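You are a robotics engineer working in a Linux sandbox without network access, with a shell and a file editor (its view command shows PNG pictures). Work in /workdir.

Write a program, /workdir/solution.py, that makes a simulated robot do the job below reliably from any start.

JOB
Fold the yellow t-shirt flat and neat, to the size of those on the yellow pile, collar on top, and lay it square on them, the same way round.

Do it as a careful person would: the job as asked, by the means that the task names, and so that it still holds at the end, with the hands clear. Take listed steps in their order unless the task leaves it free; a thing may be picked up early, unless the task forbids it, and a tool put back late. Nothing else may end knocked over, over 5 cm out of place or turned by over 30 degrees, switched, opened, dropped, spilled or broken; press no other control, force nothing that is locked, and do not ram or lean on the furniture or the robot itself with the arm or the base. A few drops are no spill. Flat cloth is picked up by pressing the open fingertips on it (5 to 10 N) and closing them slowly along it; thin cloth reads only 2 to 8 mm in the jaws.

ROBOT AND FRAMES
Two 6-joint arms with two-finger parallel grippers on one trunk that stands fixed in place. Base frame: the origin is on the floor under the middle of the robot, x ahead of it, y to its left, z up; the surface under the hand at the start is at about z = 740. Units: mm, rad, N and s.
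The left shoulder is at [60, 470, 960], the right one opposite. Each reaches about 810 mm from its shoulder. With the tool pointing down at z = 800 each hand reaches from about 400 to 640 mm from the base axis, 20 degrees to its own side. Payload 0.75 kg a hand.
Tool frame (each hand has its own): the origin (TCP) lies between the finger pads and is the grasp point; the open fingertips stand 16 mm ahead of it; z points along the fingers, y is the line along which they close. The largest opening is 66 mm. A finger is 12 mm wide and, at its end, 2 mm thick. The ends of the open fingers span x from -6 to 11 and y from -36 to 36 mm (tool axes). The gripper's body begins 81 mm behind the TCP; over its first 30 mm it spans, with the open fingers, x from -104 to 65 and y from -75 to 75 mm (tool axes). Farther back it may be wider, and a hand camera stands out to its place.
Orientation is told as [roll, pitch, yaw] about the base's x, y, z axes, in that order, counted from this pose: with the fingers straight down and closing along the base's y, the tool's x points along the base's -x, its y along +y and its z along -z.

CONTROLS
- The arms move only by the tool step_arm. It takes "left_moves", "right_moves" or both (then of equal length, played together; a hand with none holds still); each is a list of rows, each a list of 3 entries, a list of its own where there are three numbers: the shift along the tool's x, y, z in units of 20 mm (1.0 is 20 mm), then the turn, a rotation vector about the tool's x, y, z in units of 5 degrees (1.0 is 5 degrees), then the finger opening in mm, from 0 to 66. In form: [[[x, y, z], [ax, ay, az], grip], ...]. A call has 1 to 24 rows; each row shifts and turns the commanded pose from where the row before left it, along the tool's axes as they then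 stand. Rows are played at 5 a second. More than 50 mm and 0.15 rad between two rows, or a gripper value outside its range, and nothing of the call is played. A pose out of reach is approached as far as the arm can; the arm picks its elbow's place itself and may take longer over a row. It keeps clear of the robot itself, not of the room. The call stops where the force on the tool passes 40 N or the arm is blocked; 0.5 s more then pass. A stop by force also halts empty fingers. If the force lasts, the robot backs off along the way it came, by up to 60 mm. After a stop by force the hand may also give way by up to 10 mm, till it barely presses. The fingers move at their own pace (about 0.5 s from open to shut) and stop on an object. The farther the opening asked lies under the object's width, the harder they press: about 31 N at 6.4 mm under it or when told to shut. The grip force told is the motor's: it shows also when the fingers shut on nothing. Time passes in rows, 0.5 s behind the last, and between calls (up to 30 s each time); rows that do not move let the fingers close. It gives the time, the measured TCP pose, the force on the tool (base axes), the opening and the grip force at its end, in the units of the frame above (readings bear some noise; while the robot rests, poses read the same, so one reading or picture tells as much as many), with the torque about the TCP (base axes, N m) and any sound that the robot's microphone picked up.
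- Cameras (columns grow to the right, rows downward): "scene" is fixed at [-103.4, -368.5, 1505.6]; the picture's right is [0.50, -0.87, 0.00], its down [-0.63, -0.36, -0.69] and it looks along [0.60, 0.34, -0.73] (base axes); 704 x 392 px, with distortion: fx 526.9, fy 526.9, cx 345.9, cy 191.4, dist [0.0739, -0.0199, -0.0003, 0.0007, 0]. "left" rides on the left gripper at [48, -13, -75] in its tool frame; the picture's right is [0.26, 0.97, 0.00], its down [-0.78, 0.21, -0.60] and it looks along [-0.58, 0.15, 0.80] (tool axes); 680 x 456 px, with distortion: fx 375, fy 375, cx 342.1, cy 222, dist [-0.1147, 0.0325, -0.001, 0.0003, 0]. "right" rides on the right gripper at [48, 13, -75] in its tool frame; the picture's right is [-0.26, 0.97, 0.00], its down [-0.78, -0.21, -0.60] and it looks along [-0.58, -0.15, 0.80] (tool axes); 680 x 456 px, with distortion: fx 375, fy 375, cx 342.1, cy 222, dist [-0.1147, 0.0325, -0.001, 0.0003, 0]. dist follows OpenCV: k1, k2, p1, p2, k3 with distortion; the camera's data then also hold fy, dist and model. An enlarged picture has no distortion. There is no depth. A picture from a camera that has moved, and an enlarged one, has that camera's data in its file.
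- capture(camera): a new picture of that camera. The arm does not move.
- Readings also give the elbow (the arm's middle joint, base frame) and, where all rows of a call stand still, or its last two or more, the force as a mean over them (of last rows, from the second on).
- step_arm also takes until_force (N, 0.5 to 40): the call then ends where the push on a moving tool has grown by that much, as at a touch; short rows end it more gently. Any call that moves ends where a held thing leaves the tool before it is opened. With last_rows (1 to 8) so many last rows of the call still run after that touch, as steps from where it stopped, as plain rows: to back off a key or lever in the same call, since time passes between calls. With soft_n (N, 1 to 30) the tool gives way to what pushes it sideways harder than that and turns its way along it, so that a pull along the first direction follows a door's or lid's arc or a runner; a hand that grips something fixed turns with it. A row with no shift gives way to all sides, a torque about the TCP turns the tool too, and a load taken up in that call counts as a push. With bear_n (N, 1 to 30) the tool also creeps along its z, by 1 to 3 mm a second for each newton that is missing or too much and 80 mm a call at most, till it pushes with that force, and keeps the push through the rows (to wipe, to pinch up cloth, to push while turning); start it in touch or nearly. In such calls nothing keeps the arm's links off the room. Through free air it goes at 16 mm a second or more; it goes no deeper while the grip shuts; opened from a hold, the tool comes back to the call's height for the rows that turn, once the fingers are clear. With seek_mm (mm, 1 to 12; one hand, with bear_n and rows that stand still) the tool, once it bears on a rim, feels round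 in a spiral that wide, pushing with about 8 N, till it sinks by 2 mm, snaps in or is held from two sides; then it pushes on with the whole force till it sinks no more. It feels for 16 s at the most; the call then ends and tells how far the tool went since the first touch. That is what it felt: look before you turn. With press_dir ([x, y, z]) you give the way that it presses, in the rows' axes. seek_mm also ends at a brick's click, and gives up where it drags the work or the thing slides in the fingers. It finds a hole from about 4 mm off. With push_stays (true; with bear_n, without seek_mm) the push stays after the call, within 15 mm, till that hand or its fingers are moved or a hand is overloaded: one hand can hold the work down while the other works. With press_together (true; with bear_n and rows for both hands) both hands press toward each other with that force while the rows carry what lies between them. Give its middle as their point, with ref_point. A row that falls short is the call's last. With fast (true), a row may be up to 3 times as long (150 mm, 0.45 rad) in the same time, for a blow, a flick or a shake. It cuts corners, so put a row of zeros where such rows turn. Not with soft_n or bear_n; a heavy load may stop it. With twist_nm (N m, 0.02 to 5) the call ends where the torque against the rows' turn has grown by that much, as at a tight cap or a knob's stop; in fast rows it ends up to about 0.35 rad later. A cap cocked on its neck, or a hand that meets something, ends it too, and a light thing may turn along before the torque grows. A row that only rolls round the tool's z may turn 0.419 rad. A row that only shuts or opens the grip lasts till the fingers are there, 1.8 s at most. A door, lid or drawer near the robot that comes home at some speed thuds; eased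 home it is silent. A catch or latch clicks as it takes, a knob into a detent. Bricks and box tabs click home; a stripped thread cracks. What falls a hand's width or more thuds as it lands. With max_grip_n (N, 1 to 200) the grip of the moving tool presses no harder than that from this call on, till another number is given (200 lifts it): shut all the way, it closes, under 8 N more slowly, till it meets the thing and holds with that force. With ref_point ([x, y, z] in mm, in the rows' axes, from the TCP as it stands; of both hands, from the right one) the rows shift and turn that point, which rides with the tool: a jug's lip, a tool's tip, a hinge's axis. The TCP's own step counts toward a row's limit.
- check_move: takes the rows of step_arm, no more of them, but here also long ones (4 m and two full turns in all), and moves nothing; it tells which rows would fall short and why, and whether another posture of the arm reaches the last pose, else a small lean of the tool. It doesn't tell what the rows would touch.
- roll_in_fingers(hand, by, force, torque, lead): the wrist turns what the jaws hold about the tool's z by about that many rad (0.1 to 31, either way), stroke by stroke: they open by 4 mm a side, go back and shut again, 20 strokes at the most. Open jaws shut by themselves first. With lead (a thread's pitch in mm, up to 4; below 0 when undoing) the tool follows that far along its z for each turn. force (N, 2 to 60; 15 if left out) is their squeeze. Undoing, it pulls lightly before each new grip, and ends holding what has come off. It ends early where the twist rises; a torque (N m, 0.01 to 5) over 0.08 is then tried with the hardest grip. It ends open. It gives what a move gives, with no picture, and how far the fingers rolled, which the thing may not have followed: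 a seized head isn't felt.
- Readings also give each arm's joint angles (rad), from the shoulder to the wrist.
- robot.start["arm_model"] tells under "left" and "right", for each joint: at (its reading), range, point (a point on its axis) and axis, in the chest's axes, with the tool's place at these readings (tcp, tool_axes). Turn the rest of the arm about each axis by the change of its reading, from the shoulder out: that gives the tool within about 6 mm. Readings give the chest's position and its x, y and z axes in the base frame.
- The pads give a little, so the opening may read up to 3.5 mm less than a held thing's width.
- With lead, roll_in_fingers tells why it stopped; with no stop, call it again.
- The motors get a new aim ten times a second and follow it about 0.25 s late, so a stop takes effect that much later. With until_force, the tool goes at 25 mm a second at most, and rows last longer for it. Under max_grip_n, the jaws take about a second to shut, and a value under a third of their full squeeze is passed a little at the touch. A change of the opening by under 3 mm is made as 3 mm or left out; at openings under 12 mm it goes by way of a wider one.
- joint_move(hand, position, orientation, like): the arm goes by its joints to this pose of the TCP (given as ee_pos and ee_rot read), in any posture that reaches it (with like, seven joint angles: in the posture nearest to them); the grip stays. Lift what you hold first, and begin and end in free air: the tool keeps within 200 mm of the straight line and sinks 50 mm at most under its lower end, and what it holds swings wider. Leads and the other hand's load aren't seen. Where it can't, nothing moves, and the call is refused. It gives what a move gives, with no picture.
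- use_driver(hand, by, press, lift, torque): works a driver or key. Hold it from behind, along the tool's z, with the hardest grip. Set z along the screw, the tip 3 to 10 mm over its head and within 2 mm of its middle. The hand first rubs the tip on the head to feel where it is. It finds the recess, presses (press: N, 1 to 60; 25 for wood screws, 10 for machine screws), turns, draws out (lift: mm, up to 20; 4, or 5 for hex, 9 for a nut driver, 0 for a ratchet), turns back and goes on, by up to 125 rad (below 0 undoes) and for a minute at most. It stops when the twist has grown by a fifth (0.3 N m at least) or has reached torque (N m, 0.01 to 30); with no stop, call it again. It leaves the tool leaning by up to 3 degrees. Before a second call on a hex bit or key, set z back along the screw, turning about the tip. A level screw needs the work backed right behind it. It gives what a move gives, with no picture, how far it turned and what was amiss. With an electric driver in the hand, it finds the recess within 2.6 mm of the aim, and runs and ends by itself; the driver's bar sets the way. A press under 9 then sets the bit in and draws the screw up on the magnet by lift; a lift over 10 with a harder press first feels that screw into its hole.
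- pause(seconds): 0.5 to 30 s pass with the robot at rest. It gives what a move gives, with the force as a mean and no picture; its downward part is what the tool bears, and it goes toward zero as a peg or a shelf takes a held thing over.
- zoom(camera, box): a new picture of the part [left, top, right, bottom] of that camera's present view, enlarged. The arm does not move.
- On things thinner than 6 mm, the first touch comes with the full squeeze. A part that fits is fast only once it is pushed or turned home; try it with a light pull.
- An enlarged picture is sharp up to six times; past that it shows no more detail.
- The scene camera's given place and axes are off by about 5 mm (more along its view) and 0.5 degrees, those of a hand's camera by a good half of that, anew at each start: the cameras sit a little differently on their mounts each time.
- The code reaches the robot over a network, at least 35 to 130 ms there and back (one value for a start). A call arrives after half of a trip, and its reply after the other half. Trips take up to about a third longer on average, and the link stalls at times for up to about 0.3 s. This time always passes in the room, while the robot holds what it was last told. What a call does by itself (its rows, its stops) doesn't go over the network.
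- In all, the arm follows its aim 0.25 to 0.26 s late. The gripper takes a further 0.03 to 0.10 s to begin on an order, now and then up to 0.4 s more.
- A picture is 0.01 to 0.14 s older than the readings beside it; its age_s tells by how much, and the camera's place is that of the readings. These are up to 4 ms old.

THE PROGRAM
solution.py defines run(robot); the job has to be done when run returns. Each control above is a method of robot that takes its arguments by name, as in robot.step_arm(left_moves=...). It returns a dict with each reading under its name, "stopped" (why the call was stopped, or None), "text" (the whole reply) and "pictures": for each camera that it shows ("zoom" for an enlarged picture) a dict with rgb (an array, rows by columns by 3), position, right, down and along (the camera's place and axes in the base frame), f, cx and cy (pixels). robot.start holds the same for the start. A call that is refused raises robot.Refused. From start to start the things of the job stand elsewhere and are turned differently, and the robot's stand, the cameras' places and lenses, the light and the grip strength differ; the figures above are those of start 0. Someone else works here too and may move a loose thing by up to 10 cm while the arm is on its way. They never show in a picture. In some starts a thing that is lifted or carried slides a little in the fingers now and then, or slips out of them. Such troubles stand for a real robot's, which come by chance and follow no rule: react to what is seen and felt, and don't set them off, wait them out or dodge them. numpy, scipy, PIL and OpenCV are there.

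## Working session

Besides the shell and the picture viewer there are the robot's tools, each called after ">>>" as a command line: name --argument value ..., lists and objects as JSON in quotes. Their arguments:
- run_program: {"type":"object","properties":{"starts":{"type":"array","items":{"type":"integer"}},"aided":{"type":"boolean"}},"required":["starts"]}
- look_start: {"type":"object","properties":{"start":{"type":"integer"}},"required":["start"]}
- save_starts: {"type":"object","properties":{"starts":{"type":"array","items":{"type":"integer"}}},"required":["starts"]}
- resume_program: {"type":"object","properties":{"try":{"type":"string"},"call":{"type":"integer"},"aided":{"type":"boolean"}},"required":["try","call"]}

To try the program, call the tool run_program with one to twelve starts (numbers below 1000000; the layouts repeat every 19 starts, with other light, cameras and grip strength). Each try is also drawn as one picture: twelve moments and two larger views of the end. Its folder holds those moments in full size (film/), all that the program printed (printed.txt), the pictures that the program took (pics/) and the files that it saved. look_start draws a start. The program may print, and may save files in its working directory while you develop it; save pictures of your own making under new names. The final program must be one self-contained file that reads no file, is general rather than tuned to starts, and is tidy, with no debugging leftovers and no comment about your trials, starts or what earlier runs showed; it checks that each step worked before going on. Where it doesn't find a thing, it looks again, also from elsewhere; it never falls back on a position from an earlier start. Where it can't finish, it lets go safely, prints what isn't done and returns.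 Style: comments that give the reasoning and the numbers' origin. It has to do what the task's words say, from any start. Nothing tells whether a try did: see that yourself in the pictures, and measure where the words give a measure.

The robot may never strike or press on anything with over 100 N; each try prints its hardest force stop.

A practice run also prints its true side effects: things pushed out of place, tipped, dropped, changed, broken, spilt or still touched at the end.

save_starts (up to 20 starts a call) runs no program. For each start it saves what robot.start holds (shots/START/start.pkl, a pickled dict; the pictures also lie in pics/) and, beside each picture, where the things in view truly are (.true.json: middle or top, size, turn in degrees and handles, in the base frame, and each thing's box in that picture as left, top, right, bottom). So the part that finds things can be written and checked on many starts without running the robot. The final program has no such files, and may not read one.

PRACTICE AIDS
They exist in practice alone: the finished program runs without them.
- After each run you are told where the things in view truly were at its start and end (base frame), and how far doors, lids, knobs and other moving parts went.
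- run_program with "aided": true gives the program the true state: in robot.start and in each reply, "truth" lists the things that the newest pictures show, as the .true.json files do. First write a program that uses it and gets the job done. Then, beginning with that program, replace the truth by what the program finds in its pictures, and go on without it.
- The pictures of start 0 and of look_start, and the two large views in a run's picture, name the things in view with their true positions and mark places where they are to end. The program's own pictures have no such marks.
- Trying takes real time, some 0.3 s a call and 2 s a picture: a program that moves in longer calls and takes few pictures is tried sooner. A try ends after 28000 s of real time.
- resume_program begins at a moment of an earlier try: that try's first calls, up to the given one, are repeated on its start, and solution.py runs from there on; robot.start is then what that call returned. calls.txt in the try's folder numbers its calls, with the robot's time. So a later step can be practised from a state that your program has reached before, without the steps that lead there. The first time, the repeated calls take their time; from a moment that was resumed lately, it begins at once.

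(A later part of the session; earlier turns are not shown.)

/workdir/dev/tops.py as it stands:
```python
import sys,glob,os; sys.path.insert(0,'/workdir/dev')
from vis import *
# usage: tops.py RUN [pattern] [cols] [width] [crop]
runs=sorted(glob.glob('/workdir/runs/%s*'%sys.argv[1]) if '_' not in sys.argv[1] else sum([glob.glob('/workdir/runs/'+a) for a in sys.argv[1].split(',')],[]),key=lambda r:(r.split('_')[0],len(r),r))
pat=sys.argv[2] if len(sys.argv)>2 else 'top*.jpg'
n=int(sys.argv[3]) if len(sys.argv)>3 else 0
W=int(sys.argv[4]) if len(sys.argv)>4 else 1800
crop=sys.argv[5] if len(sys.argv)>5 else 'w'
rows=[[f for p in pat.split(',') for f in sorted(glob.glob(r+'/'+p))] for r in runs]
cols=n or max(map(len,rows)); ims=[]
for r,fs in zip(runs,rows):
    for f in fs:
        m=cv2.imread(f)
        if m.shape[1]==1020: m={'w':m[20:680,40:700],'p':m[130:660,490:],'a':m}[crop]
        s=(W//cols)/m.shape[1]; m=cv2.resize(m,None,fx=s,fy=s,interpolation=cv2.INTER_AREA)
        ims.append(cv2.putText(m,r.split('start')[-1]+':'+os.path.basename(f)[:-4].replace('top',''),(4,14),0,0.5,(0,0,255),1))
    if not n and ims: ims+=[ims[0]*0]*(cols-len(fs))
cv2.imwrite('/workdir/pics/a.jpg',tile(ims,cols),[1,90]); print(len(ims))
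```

>>> run_program --starts '[0,1,2,3,4,5,6,7,12,13,14,15]' --aided true

```text
start 0: the program ran to its end; ended at 221 s after 139 calls; force stops 1, the hardest at 40 N; side effects: none; picture: runs/012_start0/film.png
truly, at the start (base frame, mm): yellow t-shirt middle [341.0, -113.0, 762.0], its own corners (two of the hem, then the upper outer ends) [[285.0, -116.0, 743.0], [347.0, -109.0, 742.0], [348.0, -183.0, 741.0], [342.0, 10.0, 742.0]], the middle of its top edge [396.0, -97.0, 742.0], 22% lying open; folded yellow t-shirt middle [367.0, -454.0, 771.0], turned -87.0 degrees
truly, at the end (base frame, mm): yellow t-shirt middle [542.0, -33.0, 751.0], its own corners (two of the hem, then the upper outer ends) [[405.0, -106.0, 753.0], [612.0, -304.0, 751.0], [470.0, -24.0, 752.0], [622.0, 187.0, 752.0]], the middle of its top edge [512.0, 121.0, 746.0], 40% lying open; folded yellow t-shirt middle [367.0, -454.0, 771.0], turned -87.0 degrees; folded yellow t-shirt middle [368.0, -461.0, 750.0], turned -90.0 degrees; carton leaflet middle [689.0, 550.0, 1001.0], turned -90.0 degrees
truly, parts that move: fourth bench drawer slides from 0 (shut) to 360 (open) mm: 0 at the start, 0 to 0 on the way, 0 at the end
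GiveUp('not flat')

start 1: the program ran to its end; ended at 220 s after 152 calls; force stops 1, the hardest at 40 N; side effects: none; picture: runs/012_start1/film.png
truly, at the start (base frame, mm): yellow t-shirt middle [435.0, -70.0, 762.0], its own corners (two of the hem, then the upper outer ends) [[385.0, -95.0, 743.0], [439.0, -64.0, 742.0], [469.0, -131.0, 741.0], [389.0, 44.0, 741.0]], the middle of its top edge [480.0, -34.0, 742.0], 22% lying open; folded yellow t-shirt middle [511.0, -392.0, 771.0], turned -117.0 degrees; folded yellow t-shirt middle [504.0, -394.0, 750.0], turned -120.0 degrees
truly, at the end (base frame, mm): yellow t-shirt middle [549.0, -13.0, 752.0], its own corners (two of the hem, then the upper outer ends) [[401.0, -101.0, 744.0], [610.0, -282.0, 746.0], [465.0, -17.0, 749.0], [571.0, 207.0, 744.0]], the middle of its top edge [594.0, 141.0, 762.0], 41% lying open; folded yellow t-shirt middle [511.0, -392.0, 771.0], turned -117.0 degrees; folded yellow t-shirt middle [504.0, -394.0, 750.0], turned -120.0 degrees
truly, parts that move: fourth bench drawer slides from 0 (shut) to 360 (open) mm: 0 at the start, 0 to 0 on the way, 0 at the end
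GiveUp('not flat')

start 2: the program ran to its end; ended at 220 s after 132 calls; force stops 1, the hardest at 40 N; side effects: none; picture: runs/012_start2/film.png
truly, at the start (base frame, mm): yellow t-shirt middle [464.0, -106.0, 762.0], its own corners (two of the hem, then the upper outer ends) [[418.0, -136.0, 743.0], [467.0, -100.0, 742.0], [505.0, -163.0, 741.0], [404.0, 2.0, 742.0]], the middle of its top edge [505.0, -65.0, 742.0], 22% lying open; folded yellow t-shirt middle [388.0, -379.0, 771.0], turned -84.0 degrees
truly, at the end (base frame, mm): yellow t-shirt middle [536.0, -33.0, 751.0], its own corners (two of the hem, then the upper outer ends) [[391.0, -114.0, 754.0], [609.0, -306.0, 744.0], [441.0, -16.0, 748.0], [603.0, 183.0, 750.0]], the middle of its top edge [525.0, 121.0, 751.0], 40% lying open; folded yellow t-shirt middle [388.0, -379.0, 771.0], turned -84.0 degrees; folded yellow t-shirt middle [390.0, -384.0, 750.0], turned -86.0 degrees; carton leaflet middle [789.0, 550.0, 1001.0], turned -90.0 degrees
truly, parts that move: fourth bench drawer slides from 0 (shut) to 360 (open) mm: 0 at the start, 0 to 0 on the way, 0 at the end
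GiveUp('not flat')

start 3: the program ran to its end; ended at 190 s after 120 calls; force stops 0; side effects: none; picture: runs/012_start3/film.png
truly, at the start (base frame, mm): yellow t-shirt middle [363.0, -165.0, 762.0], its own corners (two of the hem, then the upper outer ends) [[325.0, -205.0, 743.0], [365.0, -158.0, 742.0], [417.0, -210.0, 741.0], [280.0, -75.0, 742.0]], the middle of its top edge [393.0, -115.0, 742.0], 22% lying open; folded yellow t-shirt middle [459.0, -454.0, 771.0], turned -123.0 degrees; folded yellow t-shirt middle [452.0, -456.0, 750.0], turned -126.0 degrees
truly, at the end (base frame, mm): yellow t-shirt middle [429.0, -82.0, 747.0], its own corners (two of the hem, then the upper outer ends) [[526.0, -110.0, 742.0], [306.0, -311.0, 748.0], [614.0, -206.0, 749.0], [309.0, 122.0, 755.0]], the middle of its top edge [536.0, 41.0, 742.0], 64% lying open
GiveUp('not flat')

start 4: the program ran to its end; ended at 187 s after 128 calls; force stops 0; side effects: none; picture: runs/012_start4/film.png
truly, at the start (base frame, mm): yellow t-shirt middle [336.0, -91.0, 762.0], its own corners (two of the hem, then the upper outer ends) [[282.0, -102.0, 743.0], [342.0, -87.0, 742.0], [353.0, -159.0, 741.0], [322.0, 31.0, 742.0]], the middle of its top edge [389.0, -69.0, 742.0], 22% lying open; folded yellow t-shirt middle [343.0, -504.0, 771.0], turned -70.0 degrees; folded yellow t-shirt middle [346.0, -510.0, 750.0], turned -72.0 degrees
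truly, at the end (base frame, mm): yellow t-shirt middle [555.0, -82.0, 750.0], its own corners (two of the hem, then the upper outer ends) [[409.0, -162.0, 749.0], [624.0, -331.0, 750.0], [473.0, -66.0, 742.0], [617.0, 138.0, 746.0]], the middle of its top edge [525.0, 72.0, 746.0], 42% lying open
truly, parts that move: fourth bench drawer slides from 0 (shut) to 360 (open) mm: 0 at the start, 0 to 0 on the way, 0 at the end
GiveUp('not flat')

start 5: the program ran to its end; ended at 247 s after 159 calls; force stops 0; side effects: none; picture: runs/012_start5/film.png
truly, at the start (base frame, mm): yellow t-shirt middle [458.0, -106.0, 762.0], its own corners (two of the hem, then the upper outer ends) [[420.0, -146.0, 743.0], [460.0, -99.0, 742.0], [512.0, -152.0, 741.0], [375.0, -15.0, 742.0]], the middle of its top edge [488.0, -57.0, 742.0], 22% lying open; folded yellow t-shirt middle [522.0, -367.0, 771.0], turned -103.0 degrees; folded yellow t-shirt middle [518.0, -378.0, 750.0], turned -106.0 degrees
truly, at the end (base frame, mm): yellow t-shirt middle [382.0, -7.0, 748.0], its own corners (two of the hem, then the upper outer ends) [[441.0, -226.0, 751.0], [347.0, -231.0, 747.0], [435.0, 100.0, 750.0], [390.0, 99.0, 759.0]], the middle of its top edge [365.0, 182.0, 742.0], 49% lying open
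Interrupted('the left hand missed the cloth')

start 6: the program ran to its end; ended at 245 s after 152 calls; force stops 0; side effects: none; picture: runs/012_start6/film.png
truly, at the start (base frame, mm): yellow t-shirt middle [345.0, -165.0, 762.0], its own corners (two of the hem, then the upper outer ends) [[308.0, -206.0, 743.0], [346.0, -158.0, 742.0], [400.0, -208.0, 741.0], [258.0, -77.0, 742.0]], the middle of its top edge [372.0, -114.0, 742.0], 22% lying open; folded yellow t-shirt middle [487.0, -441.0, 771.0], turned -118.0 degrees; folded yellow t-shirt middle [480.0, -443.0, 750.0], turned -120.0 degrees
truly, at the end (base frame, mm): yellow t-shirt middle [366.0, -128.0, 756.0], its own corners (two of the hem, then the upper outer ends) [[312.0, -71.0, 748.0], [481.0, -107.0, 754.0], [419.0, -105.0, 745.0], [259.0, -83.0, 741.0]], the middle of its top edge [389.0, -4.0, 742.0], 36% lying open
truly, parts that move: fourth bench drawer slides from 0 (shut) to 360 (open) mm: 0 at the start, 0 to 0 on the way, 0 at the end

start 7: the program ran to its end; ended at 203 s after 140 calls; force stops 2, the hardest at 40 N; side effects: none; picture: runs/012_start7/film.png
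truly, at the start (base frame, mm): yellow t-shirt middle [384.0, -96.0, 762.0], its own corners (two of the hem, then the upper outer ends) [[337.0, -125.0, 743.0], [387.0, -90.0, 742.0], [424.0, -154.0, 741.0], [327.0, 13.0, 742.0]], the middle of its top edge [425.0, -56.0, 742.0], 22% lying open; folded yellow t-shirt middle [462.0, -498.0, 771.0], turned -109.0 degrees; folded yellow t-shirt middle [457.0, -504.0, 750.0], turned -112.0 degrees
truly, at the end (base frame, mm): yellow t-shirt middle [546.0, -71.0, 751.0], its own corners (two of the hem, then the upper outer ends) [[390.0, -156.0, 753.0], [612.0, -344.0, 746.0], [470.0, -64.0, 753.0], [563.0, 152.0, 743.0]], the middle of its top edge [573.0, 85.0, 755.0], 41% lying open; folded yellow t-shirt middle [462.0, -498.0, 771.0], turned -109.0 degrees; folded yellow t-shirt middle [457.0, -504.0, 750.0], turned -112.0 degrees
truly, parts that move: fourth bench drawer slides from 0 (shut) to 360 (open) mm: 0 at the start, 0 to 0 on the way, 0 at the end
GiveUp('not flat')

start 12: the program ran to its end; ended at 190 s after 135 calls; force stops 0; side effects: none; picture: runs/012_start12/film.png
truly, at the start (base frame, mm): yellow t-shirt middle [363.0, -113.0, 762.0], its own corners (two of the hem, then the upper outer ends) [[310.0, -129.0, 743.0], [368.0, -108.0, 742.0], [387.0, -179.0, 741.0], [336.0, 7.0, 742.0]], the middle of its top edge [414.0, -85.0, 742.0], 22% lying open; folded yellow t-shirt middle [346.0, -441.0, 771.0], turned -59.0 degrees; folded yellow t-shirt middle [348.0, -452.0, 750.0], turned -62.0 degrees
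truly, at the end (base frame, mm): yellow t-shirt middle [412.0, -68.0, 747.0], its own corners (two of the hem, then the upper outer ends) [[492.0, -120.0, 746.0], [284.0, -293.0, 755.0], [611.0, -181.0, 750.0], [298.0, 182.0, 745.0]], the middle of its top edge [519.0, 63.0, 742.0], 66% lying open
truly, parts that move: fourth bench drawer slides from 0 (shut) to 360 (open) mm: 0 at the start, 0 to 0 on the way, 0 at the end
GiveUp('not flat')

start 13: the program ran to its end; ended at 227 s after 133 calls; force stops 1, the hardest at 40 N; side effects: none; picture: runs/012_start13/film.png
truly, at the start (base frame, mm): yellow t-shirt middle [472.0, -122.0, 762.0], its own corners (two of the hem, then the upper outer ends) [[429.0, -156.0, 743.0], [475.0, -115.0, 742.0], [519.0, -174.0, 741.0], [402.0, -21.0, 742.0]], the middle of its top edge [508.0, -77.0, 742.0], 22% lying open; folded yellow t-shirt middle [529.0, -413.0, 771.0], turned -101.0 degrees; folded yellow t-shirt middle [526.0, -425.0, 750.0], turned -103.0 degrees
truly, at the end (base frame, mm): yellow t-shirt middle [469.0, -31.0, 745.0], its own corners (two of the hem, then the upper outer ends) [[272.0, -215.0, 751.0], [514.0, -241.0, 742.0], [544.0, 24.0, 741.0], [274.0, 137.0, 752.0]], the middle of its top edge [518.0, 160.0, 742.0], 85% lying open; folded yellow t-shirt middle [529.0, -413.0, 771.0], turned -101.0 degrees; folded yellow t-shirt middle [526.0, -425.0, 750.0], turned -103.0 degrees
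truly, parts that move: fourth bench drawer slides from 0 (shut) to 360 (open) mm: 0 at the start, 0 to 0 on the way, 0 at the end
GiveUp('not flat')

start 14: the program ran to its end; ended at 235 s after 140 calls; force stops 0; side effects: none; picture: runs/012_start14/film.png
truly, at the start (base frame, mm): yellow t-shirt middle [439.0, -24.0, 762.0], its own corners (two of the hem, then the upper outer ends) [[384.0, -33.0, 743.0], [444.0, -20.0, 742.0], [453.0, -93.0, 741.0], [429.0, 98.0, 742.0]], the middle of its top edge [493.0, -3.0, 742.0], 22% lying open; folded yellow t-shirt middle [413.0, -460.0, 771.0], turned -84.0 degrees; folded yellow t-shirt middle [415.0, -465.0, 750.0], turned -86.0 degrees
truly, at the end (base frame, mm): yellow t-shirt middle [461.0, -21.0, 745.0], its own corners (two of the hem, then the upper outer ends) [[293.0, -224.0, 752.0], [575.0, -249.0, 742.0], [581.0, 55.0, 741.0], [302.0, 130.0, 749.0]], the middle of its top edge [485.0, 167.0, 742.0], 87% lying open; folded yellow t-shirt middle [413.0, -460.0, 771.0], turned -84.0 degrees; folded yellow t-shirt middle [415.0, -465.0, 750.0], turned -86.0 degrees
truly, parts that move: fourth bench drawer slides from 0 (shut) to 360 (open) mm: 0 at the start, 0 to 0 on the way, 0 at the end
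GiveUp('not flat')

start 15: the program ran to its end; ended at 203 s after 127 calls; force stops 0; side effects: none; picture: runs/012_start15/film.png
truly, at the start (base frame, mm): yellow t-shirt middle [464.0, -120.0, 762.0], its own corners (two of the hem, then the upper outer ends) [[413.0, -142.0, 743.0], [469.0, -115.0, 742.0], [495.0, -183.0, 741.0], [425.0, -4.0, 742.0]], the middle of its top edge [511.0, -87.0, 742.0], 22% lying open; folded yellow t-shirt middle [484.0, -454.0, 771.0], turned -99.0 degrees; folded yellow t-shirt middle [481.0, -468.0, 750.0], turned -102.0 degrees
truly, at the end (base frame, mm): yellow t-shirt middle [365.0, -140.0, 755.0], its own corners (two of the hem, then the upper outer ends) [[288.0, -87.0, 742.0], [453.0, -110.0, 753.0], [510.0, -162.0, 748.0], [290.0, -114.0, 756.0]], the middle of its top edge [382.0, -7.0, 742.0], 40% lying open
truly, parts that move: fourth bench drawer slides from 0 (shut) to 360 (open) mm: 0 at the start, 0 to 0 on the way, 0 at the end
```

```bash
cd /workdir && python3 dev/tops.py 012_start0,012_start1,012_start2,012_start3,012_start4,012_start5 'top*.jpg' 0 2000 w
```

```text
48
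```

View /workdir/pics/a.jpg

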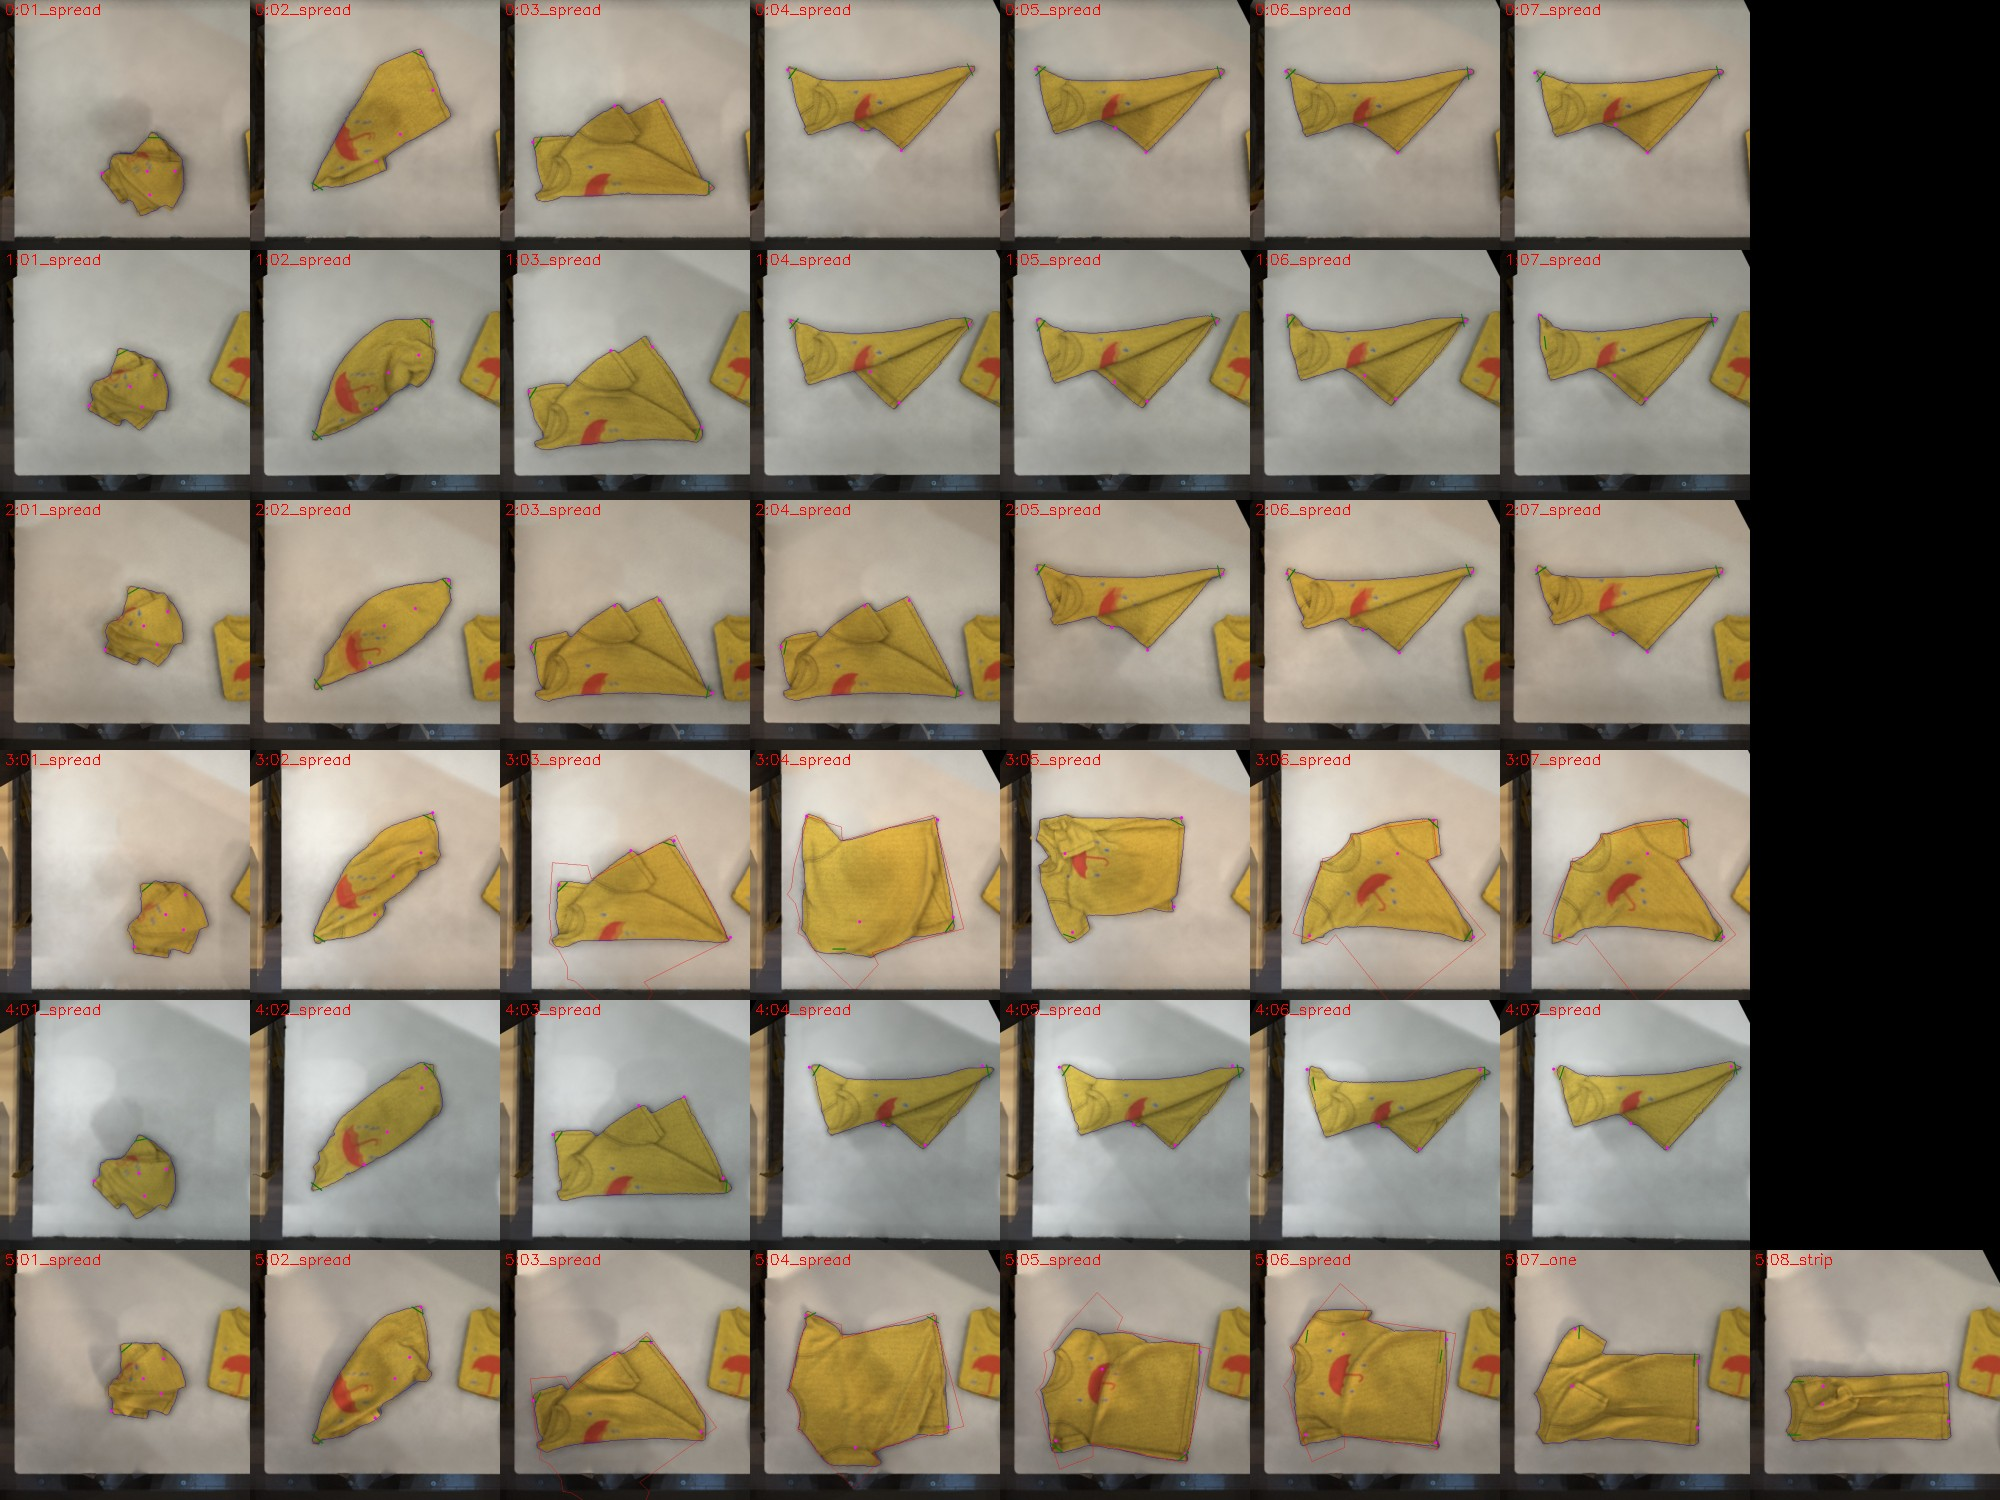

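```bash
cd /workdir && python3 dev/tops.py 012_start6,012_start7,012_start12,012_start13,012_start14,012_start15 'top*.jpg' 0 2000 w
```

```text
48
```

View /workdir/pics/a.jpg

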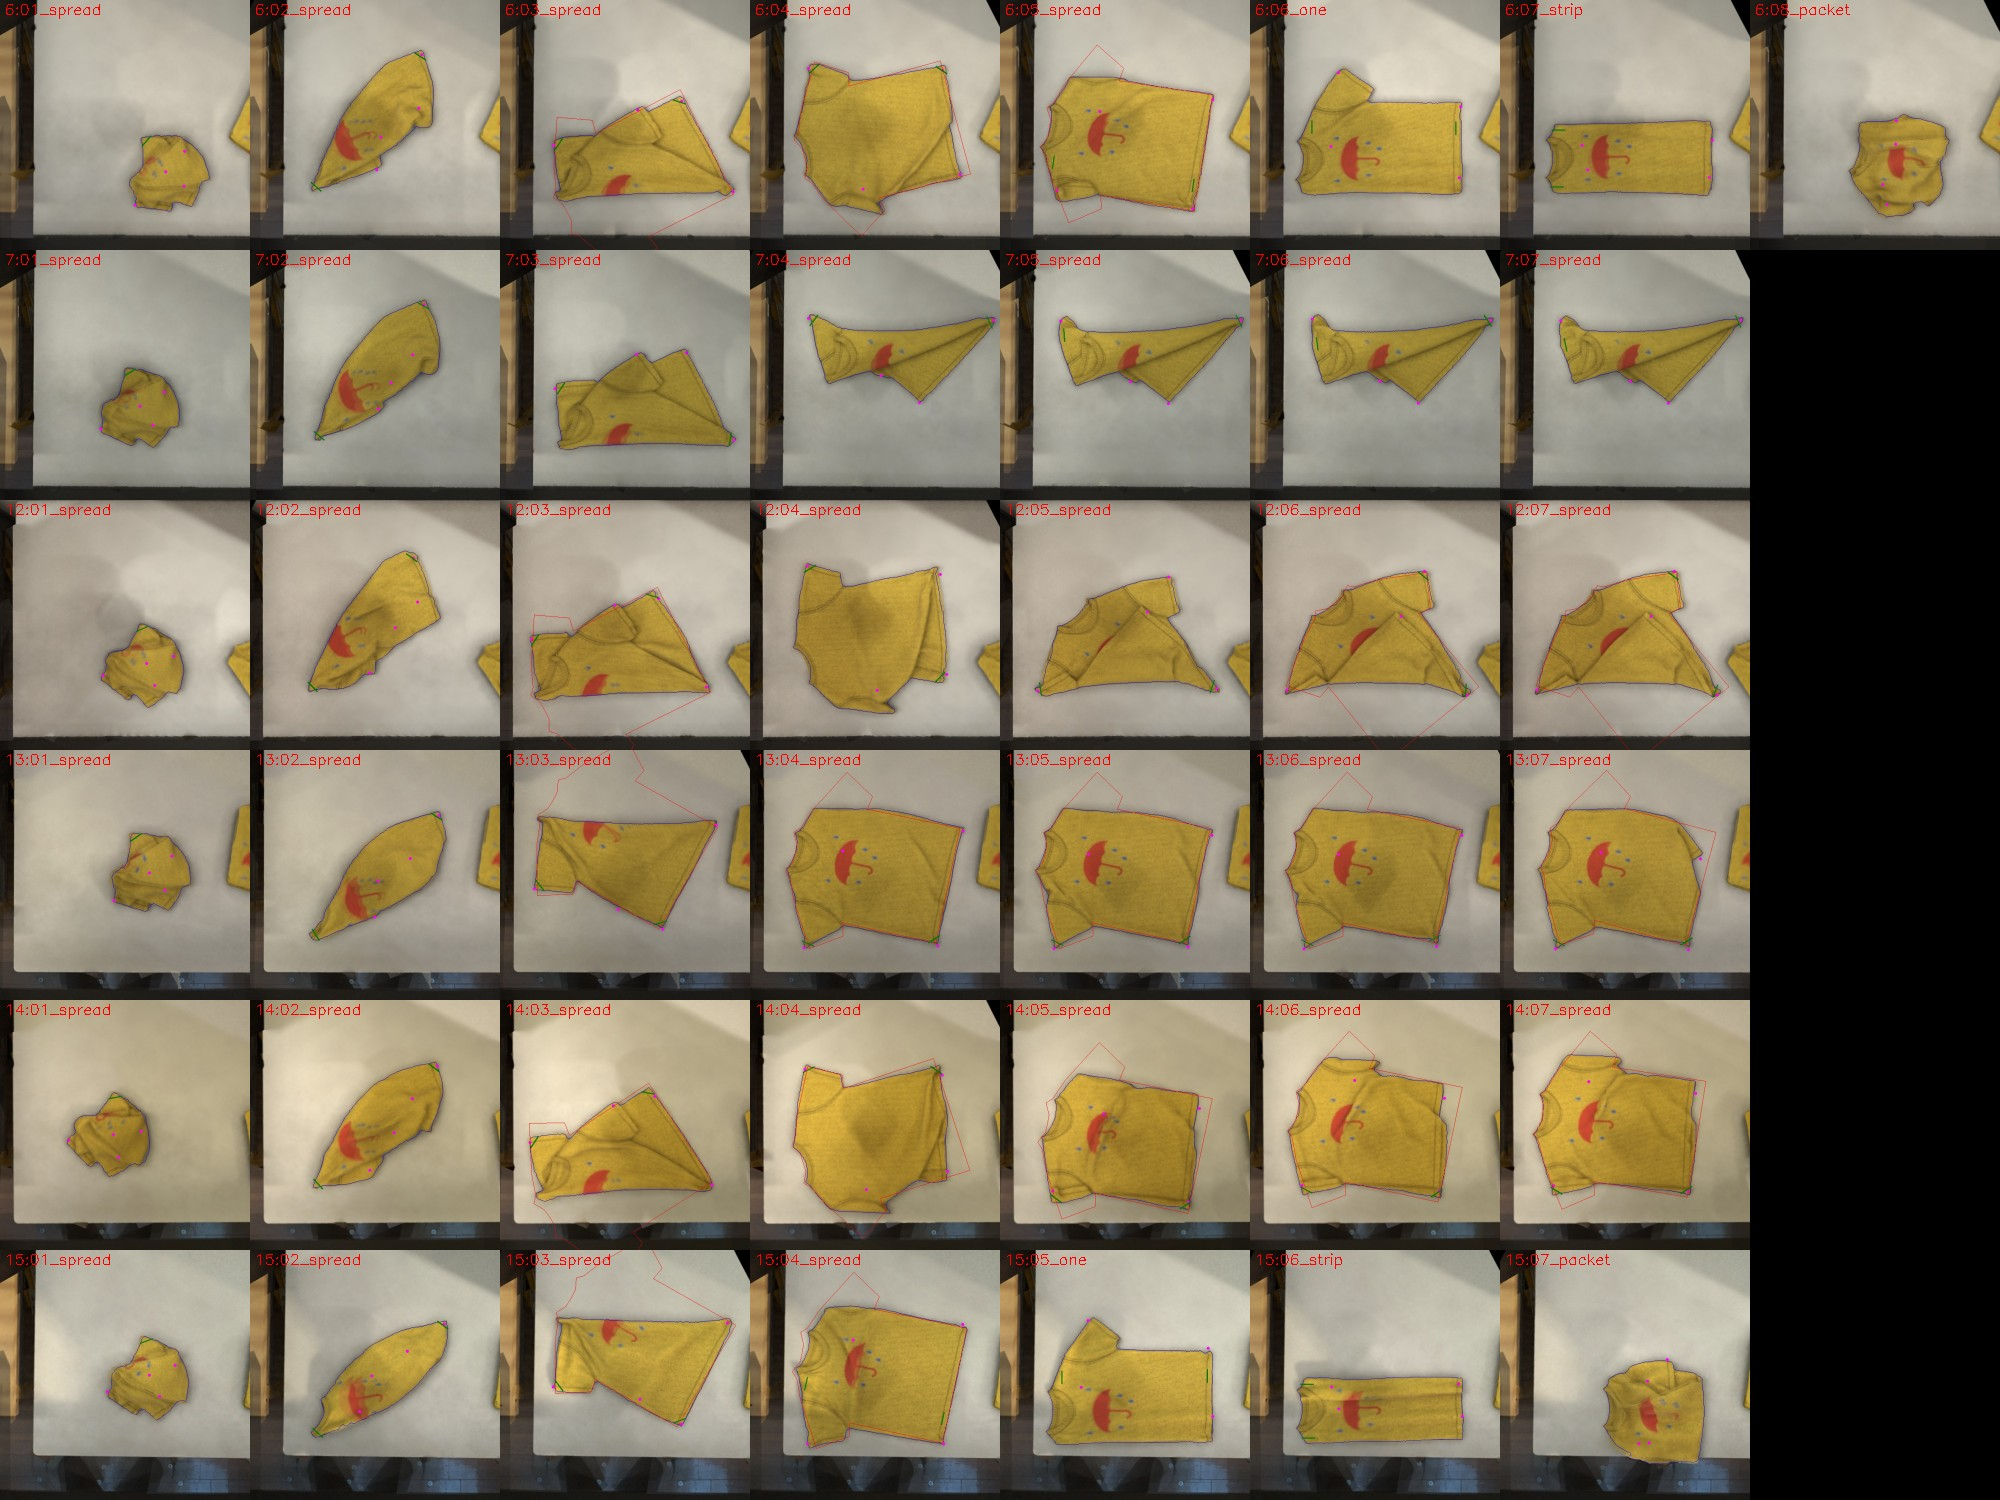

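```bash
cd /workdir && python3 dev/tops.py 012_start5 'top06*.jpg,top07*.jpg,top08*.jpg,rel06.jpg,rel07.jpg,rel08.jpg' 3 1950 w; grep -n -A45 'LOOK 8' runs/012_start5/log.txt | cut -c1-220; grep -h -B3 -A2 'INTERRUPTED' runs/012_start{0,1,2,7,13}/log.txt | cut -c1-200 | head -50
```

```text
6
142:LOOK 8 strip area 72264 red 0 H [ 2.   8.  13.1 17.  24.2] call 151
143-TRUTH strip {'centre': [386.0, -19.0, 748.0], 'corners': [[473.0, -243.0, 745.0], [460.0, 166.0, 741.0], [296.0, 169.0, 754.0], [305.0, -250.0, 756.0]], 'top_z': 785.0, 'own_corners': [[443.0, -241.0, 751.0], [347.0,
144-widths [178.0, 170.0, 166.0, 166.0, 172.0]
145-length 405.1473656539174
146-MOVE ['left', 'right'] [(array([451.4, 155. ]), 91.0), (array([311.2, 163. ]), 91.0)] to [[457.0, 31.0, 25.0], [309.0, 39.0, 25.0]]
147-  plan cost 3.94 cpu 1.3 [('l', 'off', 0.0, 'z0', array([0., 0.]), 'z1', array([-0.,  0.])), ('r', 'off', 45.0, 'z0', array([0.4, 0.5]), 'z1', array([0.1, 0.4]))]
148-  #152 rows 19 t 237.8 real 965 | l at [450 150 822] err [-1 -5  2] F [ 2 -2  2] w 33.9 | r at [312 159 817] err [ 0 -4 -3] F [ -3 -10   3] w 33.6
149-  #153 rows 2 t 238.8 real 966 | l at [451 149 768] err [ 0 -6  3] F [ 1 -1  2] w 33.9 | r at [312 159 762] err [ 1 -4 -3] F [-2 -9  4] w 33.6
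150-  #154 rows 3 t 240.0 real 971 | l at [452 155 742] err [ 0 -6  5] F [ 1 -1  5] w 33.9 | r at [314 166 746] err [3 0 3] F [-2 -7  6] w 33.9
151-  #155 rows 1 t 240.8 real 975 | l at [452 155 742] err [ 0 -6  7] F [-3  1  9] w 33.9 | r at [314 167 746] err [4 0 5] F [-2 -7  8] w 33.9
152-  #156 rows 1 t 241.6 real 979 | l at [452 155 742] err [ 0 -6  7] F [-2  3  9] w 33.9 | r at [314 167 746] err [4 0 7] F [-3 -8  9] w 33.9
153-  #157 rows 8 t 243.8 real 988 | l at [451 154 742] err [-1 -8  5] F [-3  1  5] w 0.0 | r at [318 168 746] err [8 1 6] F [0 3 5] w 4.5
154-  #158 rows 2 t 244.8 real 993 | l at [447 157 744] err [ -4   2 -11] F [ 0 -1 -3] w 0.0 | r at [315 161 747] err [ 4 -1 -8] F [ 3 12 -2] w 4.2
155-  #159 rows 7 t 246.8 real 1000 | l at [446 157 856] err [ -5   2 -14] F [ 1  0 -4] w 30.1 | r at [295 145 848] err [ -1  -2 -13] F [ 3 12 -3] w 30.1
156-Traceback (most recent call last):
157-  File "solution.py", line 1035, in run
158-    half(W,over)
159-    ~~~~^^^^^^^^
160-  File "solution.py", line 1022, in half
161-    W.move_cloth(W.arms,grabs,way); FILM[0]=0
162-    ~~~~~~~~~~~~^^^^^^^^^^^^^^^^^^
163-  File "solution.py", line 912, in _m
164-    return _move(self,arms,grabs,way,*a,**k)
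165-  File "solution.py", line 807, in move_cloth
166-    self.check_hold(arms, "missed")
167-    ~~~~~~~~~~~~~~~^^^^^^^^^^^^^^^^
168-  File "solution.py", line 817, in check_hold
169-    raise Interrupted(f"the {arm.name} hand {verb} the cloth")
170-<run_path>.Interrupted: the left hand missed the cloth
171-
     > stopped in row 4 (right hand): the force on the tool passed its limit at 40 N (the readings are from after the stop); the commanded pose is now the measured one
  #123 rows 7 t 193.6 real 845 | l at [591 169 844] err [ -2   3 -15] F [ 9 -6 -3] w 30.5 | r at [ 599 -298  839] err [ -4  -1 -15] F [ 2  1 -4] w 30.2
     > stops so far: 1, the hardest at 40 N
INTERRUPTED stopped in row 4 (right hand): the force on the tool passed its limit at 40 N (the readings are from after the stop); the commanded pose is now the measured one
  #124 rows 13 t 196.9 real 851 | l at [ 477  123 1121] err [-1 -1 -9] F [ 7 -8  3] w 65.9 | r at [ 492 -168 1133] err [ -1   1 -10] F [7 8 4] w 65.9
     > stops so far: 1, the hardest at 40 N
--
     > stopped in row 5 (right hand): the force on the tool passed its limit at 40 N (the readings are from after the stop); the commanded pose is now the measured one
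  #137 rows 7 t 193.8 real 869 | l at [598 168 835] err [ -2   5 -18] F [ 0  0 -4] w 29.8 | r at [ 605 -285  832] err [ -3  -2 -16] F [ 3  0 -4] w 30.4
     > stops so far: 1, the hardest at 40 N
INTERRUPTED stopped in row 5 (right hand): the force on the tool passed its limit at 40 N (the readings are from after the stop); the commanded pose is now the measured one
  #138 rows 13 t 197.0 real 871 | l at [ 477  122 1121] err [ 0 -2 -9] F [-1  1 -5] w 65.7 | r at [ 490 -165 1134] err [-3  4 -9] F [ 2  2 -1] w 66.0
     > stops so far: 1, the hardest at 40 N
--
     > stopped in row 3 (right hand): the force on the tool passed its limit at 40 N (the readings are from after the stop); the commanded pose is now the measured one
  #78 rows 7 t 118.4 real 436 | l at [407 183 849] err [ -2   4 -11] F [ 0  0 -4] w 30.6 | r at [ 286 -271  849] err [-3 -3 -7] F [ 0  0 -5] w 29.5
     > stops so far: 1, the hardest at 40 N
INTERRUPTED stopped in row 3 (right hand): the force on the tool passed its limit at 40 N (the readings are from after the stop); the commanded pose is now the measured one
  #79 rows 15 t 122.0 real 438 | l at [ 478  125 1130] err [0 1 0] F [-7  8 -6] w 65.5 | r at [ 492 -169 1141] err [-1  0 -1] F [-7 -9 -7] w 65.9
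     > stops so far: 1, the hardest at 40 N
--
     > stopped in row 4 (right hand): the force on the tool passed its limit at 40 N (the readings are from after the stop); the commanded pose is now the measured one
  #112 rows 7 t 162.1 real 692 | l at [556 105 847] err [ 0  4 -7] F [ 6 -6 -4] w 29.6 | r at [ 608 -353  840] err [ -3  -2 -13] F [-1  0 -3] w 30.0
     > stops so far: 1, the hardest at 40 N
INTERRUPTED stopped in row 4 (right hand): the force on the tool passed its limit at 40 N (the readings are from after the stop); the commanded pose is now the measured one
  #113 rows 12 t 165.1 real 695 | l at [ 480  123 1118] err [  2  -2 -12] F [ 3 -4 -1] w 65.7 | r at [ 490 -162 1133] err [ -3   7 -10] F [10 12  7] w 66.1
     > stops so far: 1, the hardest at 40 N
--
     > stopped in row 3 (right hand): the force on the tool passed its limit at 40 N (the readings are from after the stop); the commanded pose is now the measured one
  #125 rows 7 t 179.4 real 752 | l at [548 109 842] err [ -5   1 -15] F [ 1  0 -4] w 30.0 | r at [ 609 -349  840] err [ -2   0 -14] F [ 1  0 -4] w 29.6
     > stops so far: 2, the hardest at 40 N
INTERRUPTED stopped in row 3 (right hand): the force on the tool passed its limit at 40 N (the readings are from after the stop); the commanded pose is now the measured one
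  #126 rows 11 t 182.2 real 754 | l at [ 478  121 1120] err [  1  -3 -10] F [ 4 -4 -1] w 66.1 | r at [ 492 -165 1133] err [ -1   4 -10] F [ 1  0 -3] w 65.7
     > stops so far: 2, the hardest at 40 N
--
     > stopped in row 5 (left hand): the force on the tool passed its limit at 40 N (the readings are from after the stop); the commanded pose is now the measured one
  #105 rows 7 t 171.6 real 669 | l at [291 136 849] err [-4  4 -8] F [ 0  0 -3] w 29.5 | r at [ 307 -210  847] err [ -4  -2 -11] F [ 0  0 -4] w 30.6
     > stops so far: 1, the hardest at 40 N
INTERRUPTED stopped in row 5 (left hand): the force on the tool passed its limit at 40 N (the readings are from after the stop); the commanded pose is now the measured one
  #106 rows 16 t 175.4 real 672 | l at [ 476  126 1129] err [-2  2 -1] F [-6  8 -5] w 65.5 | r at [ 492 -168 1139] err [-1  1 -4] F [-7 -9 -7] w 65.9
     > stops so far: 1, the hardest at 40 N
```

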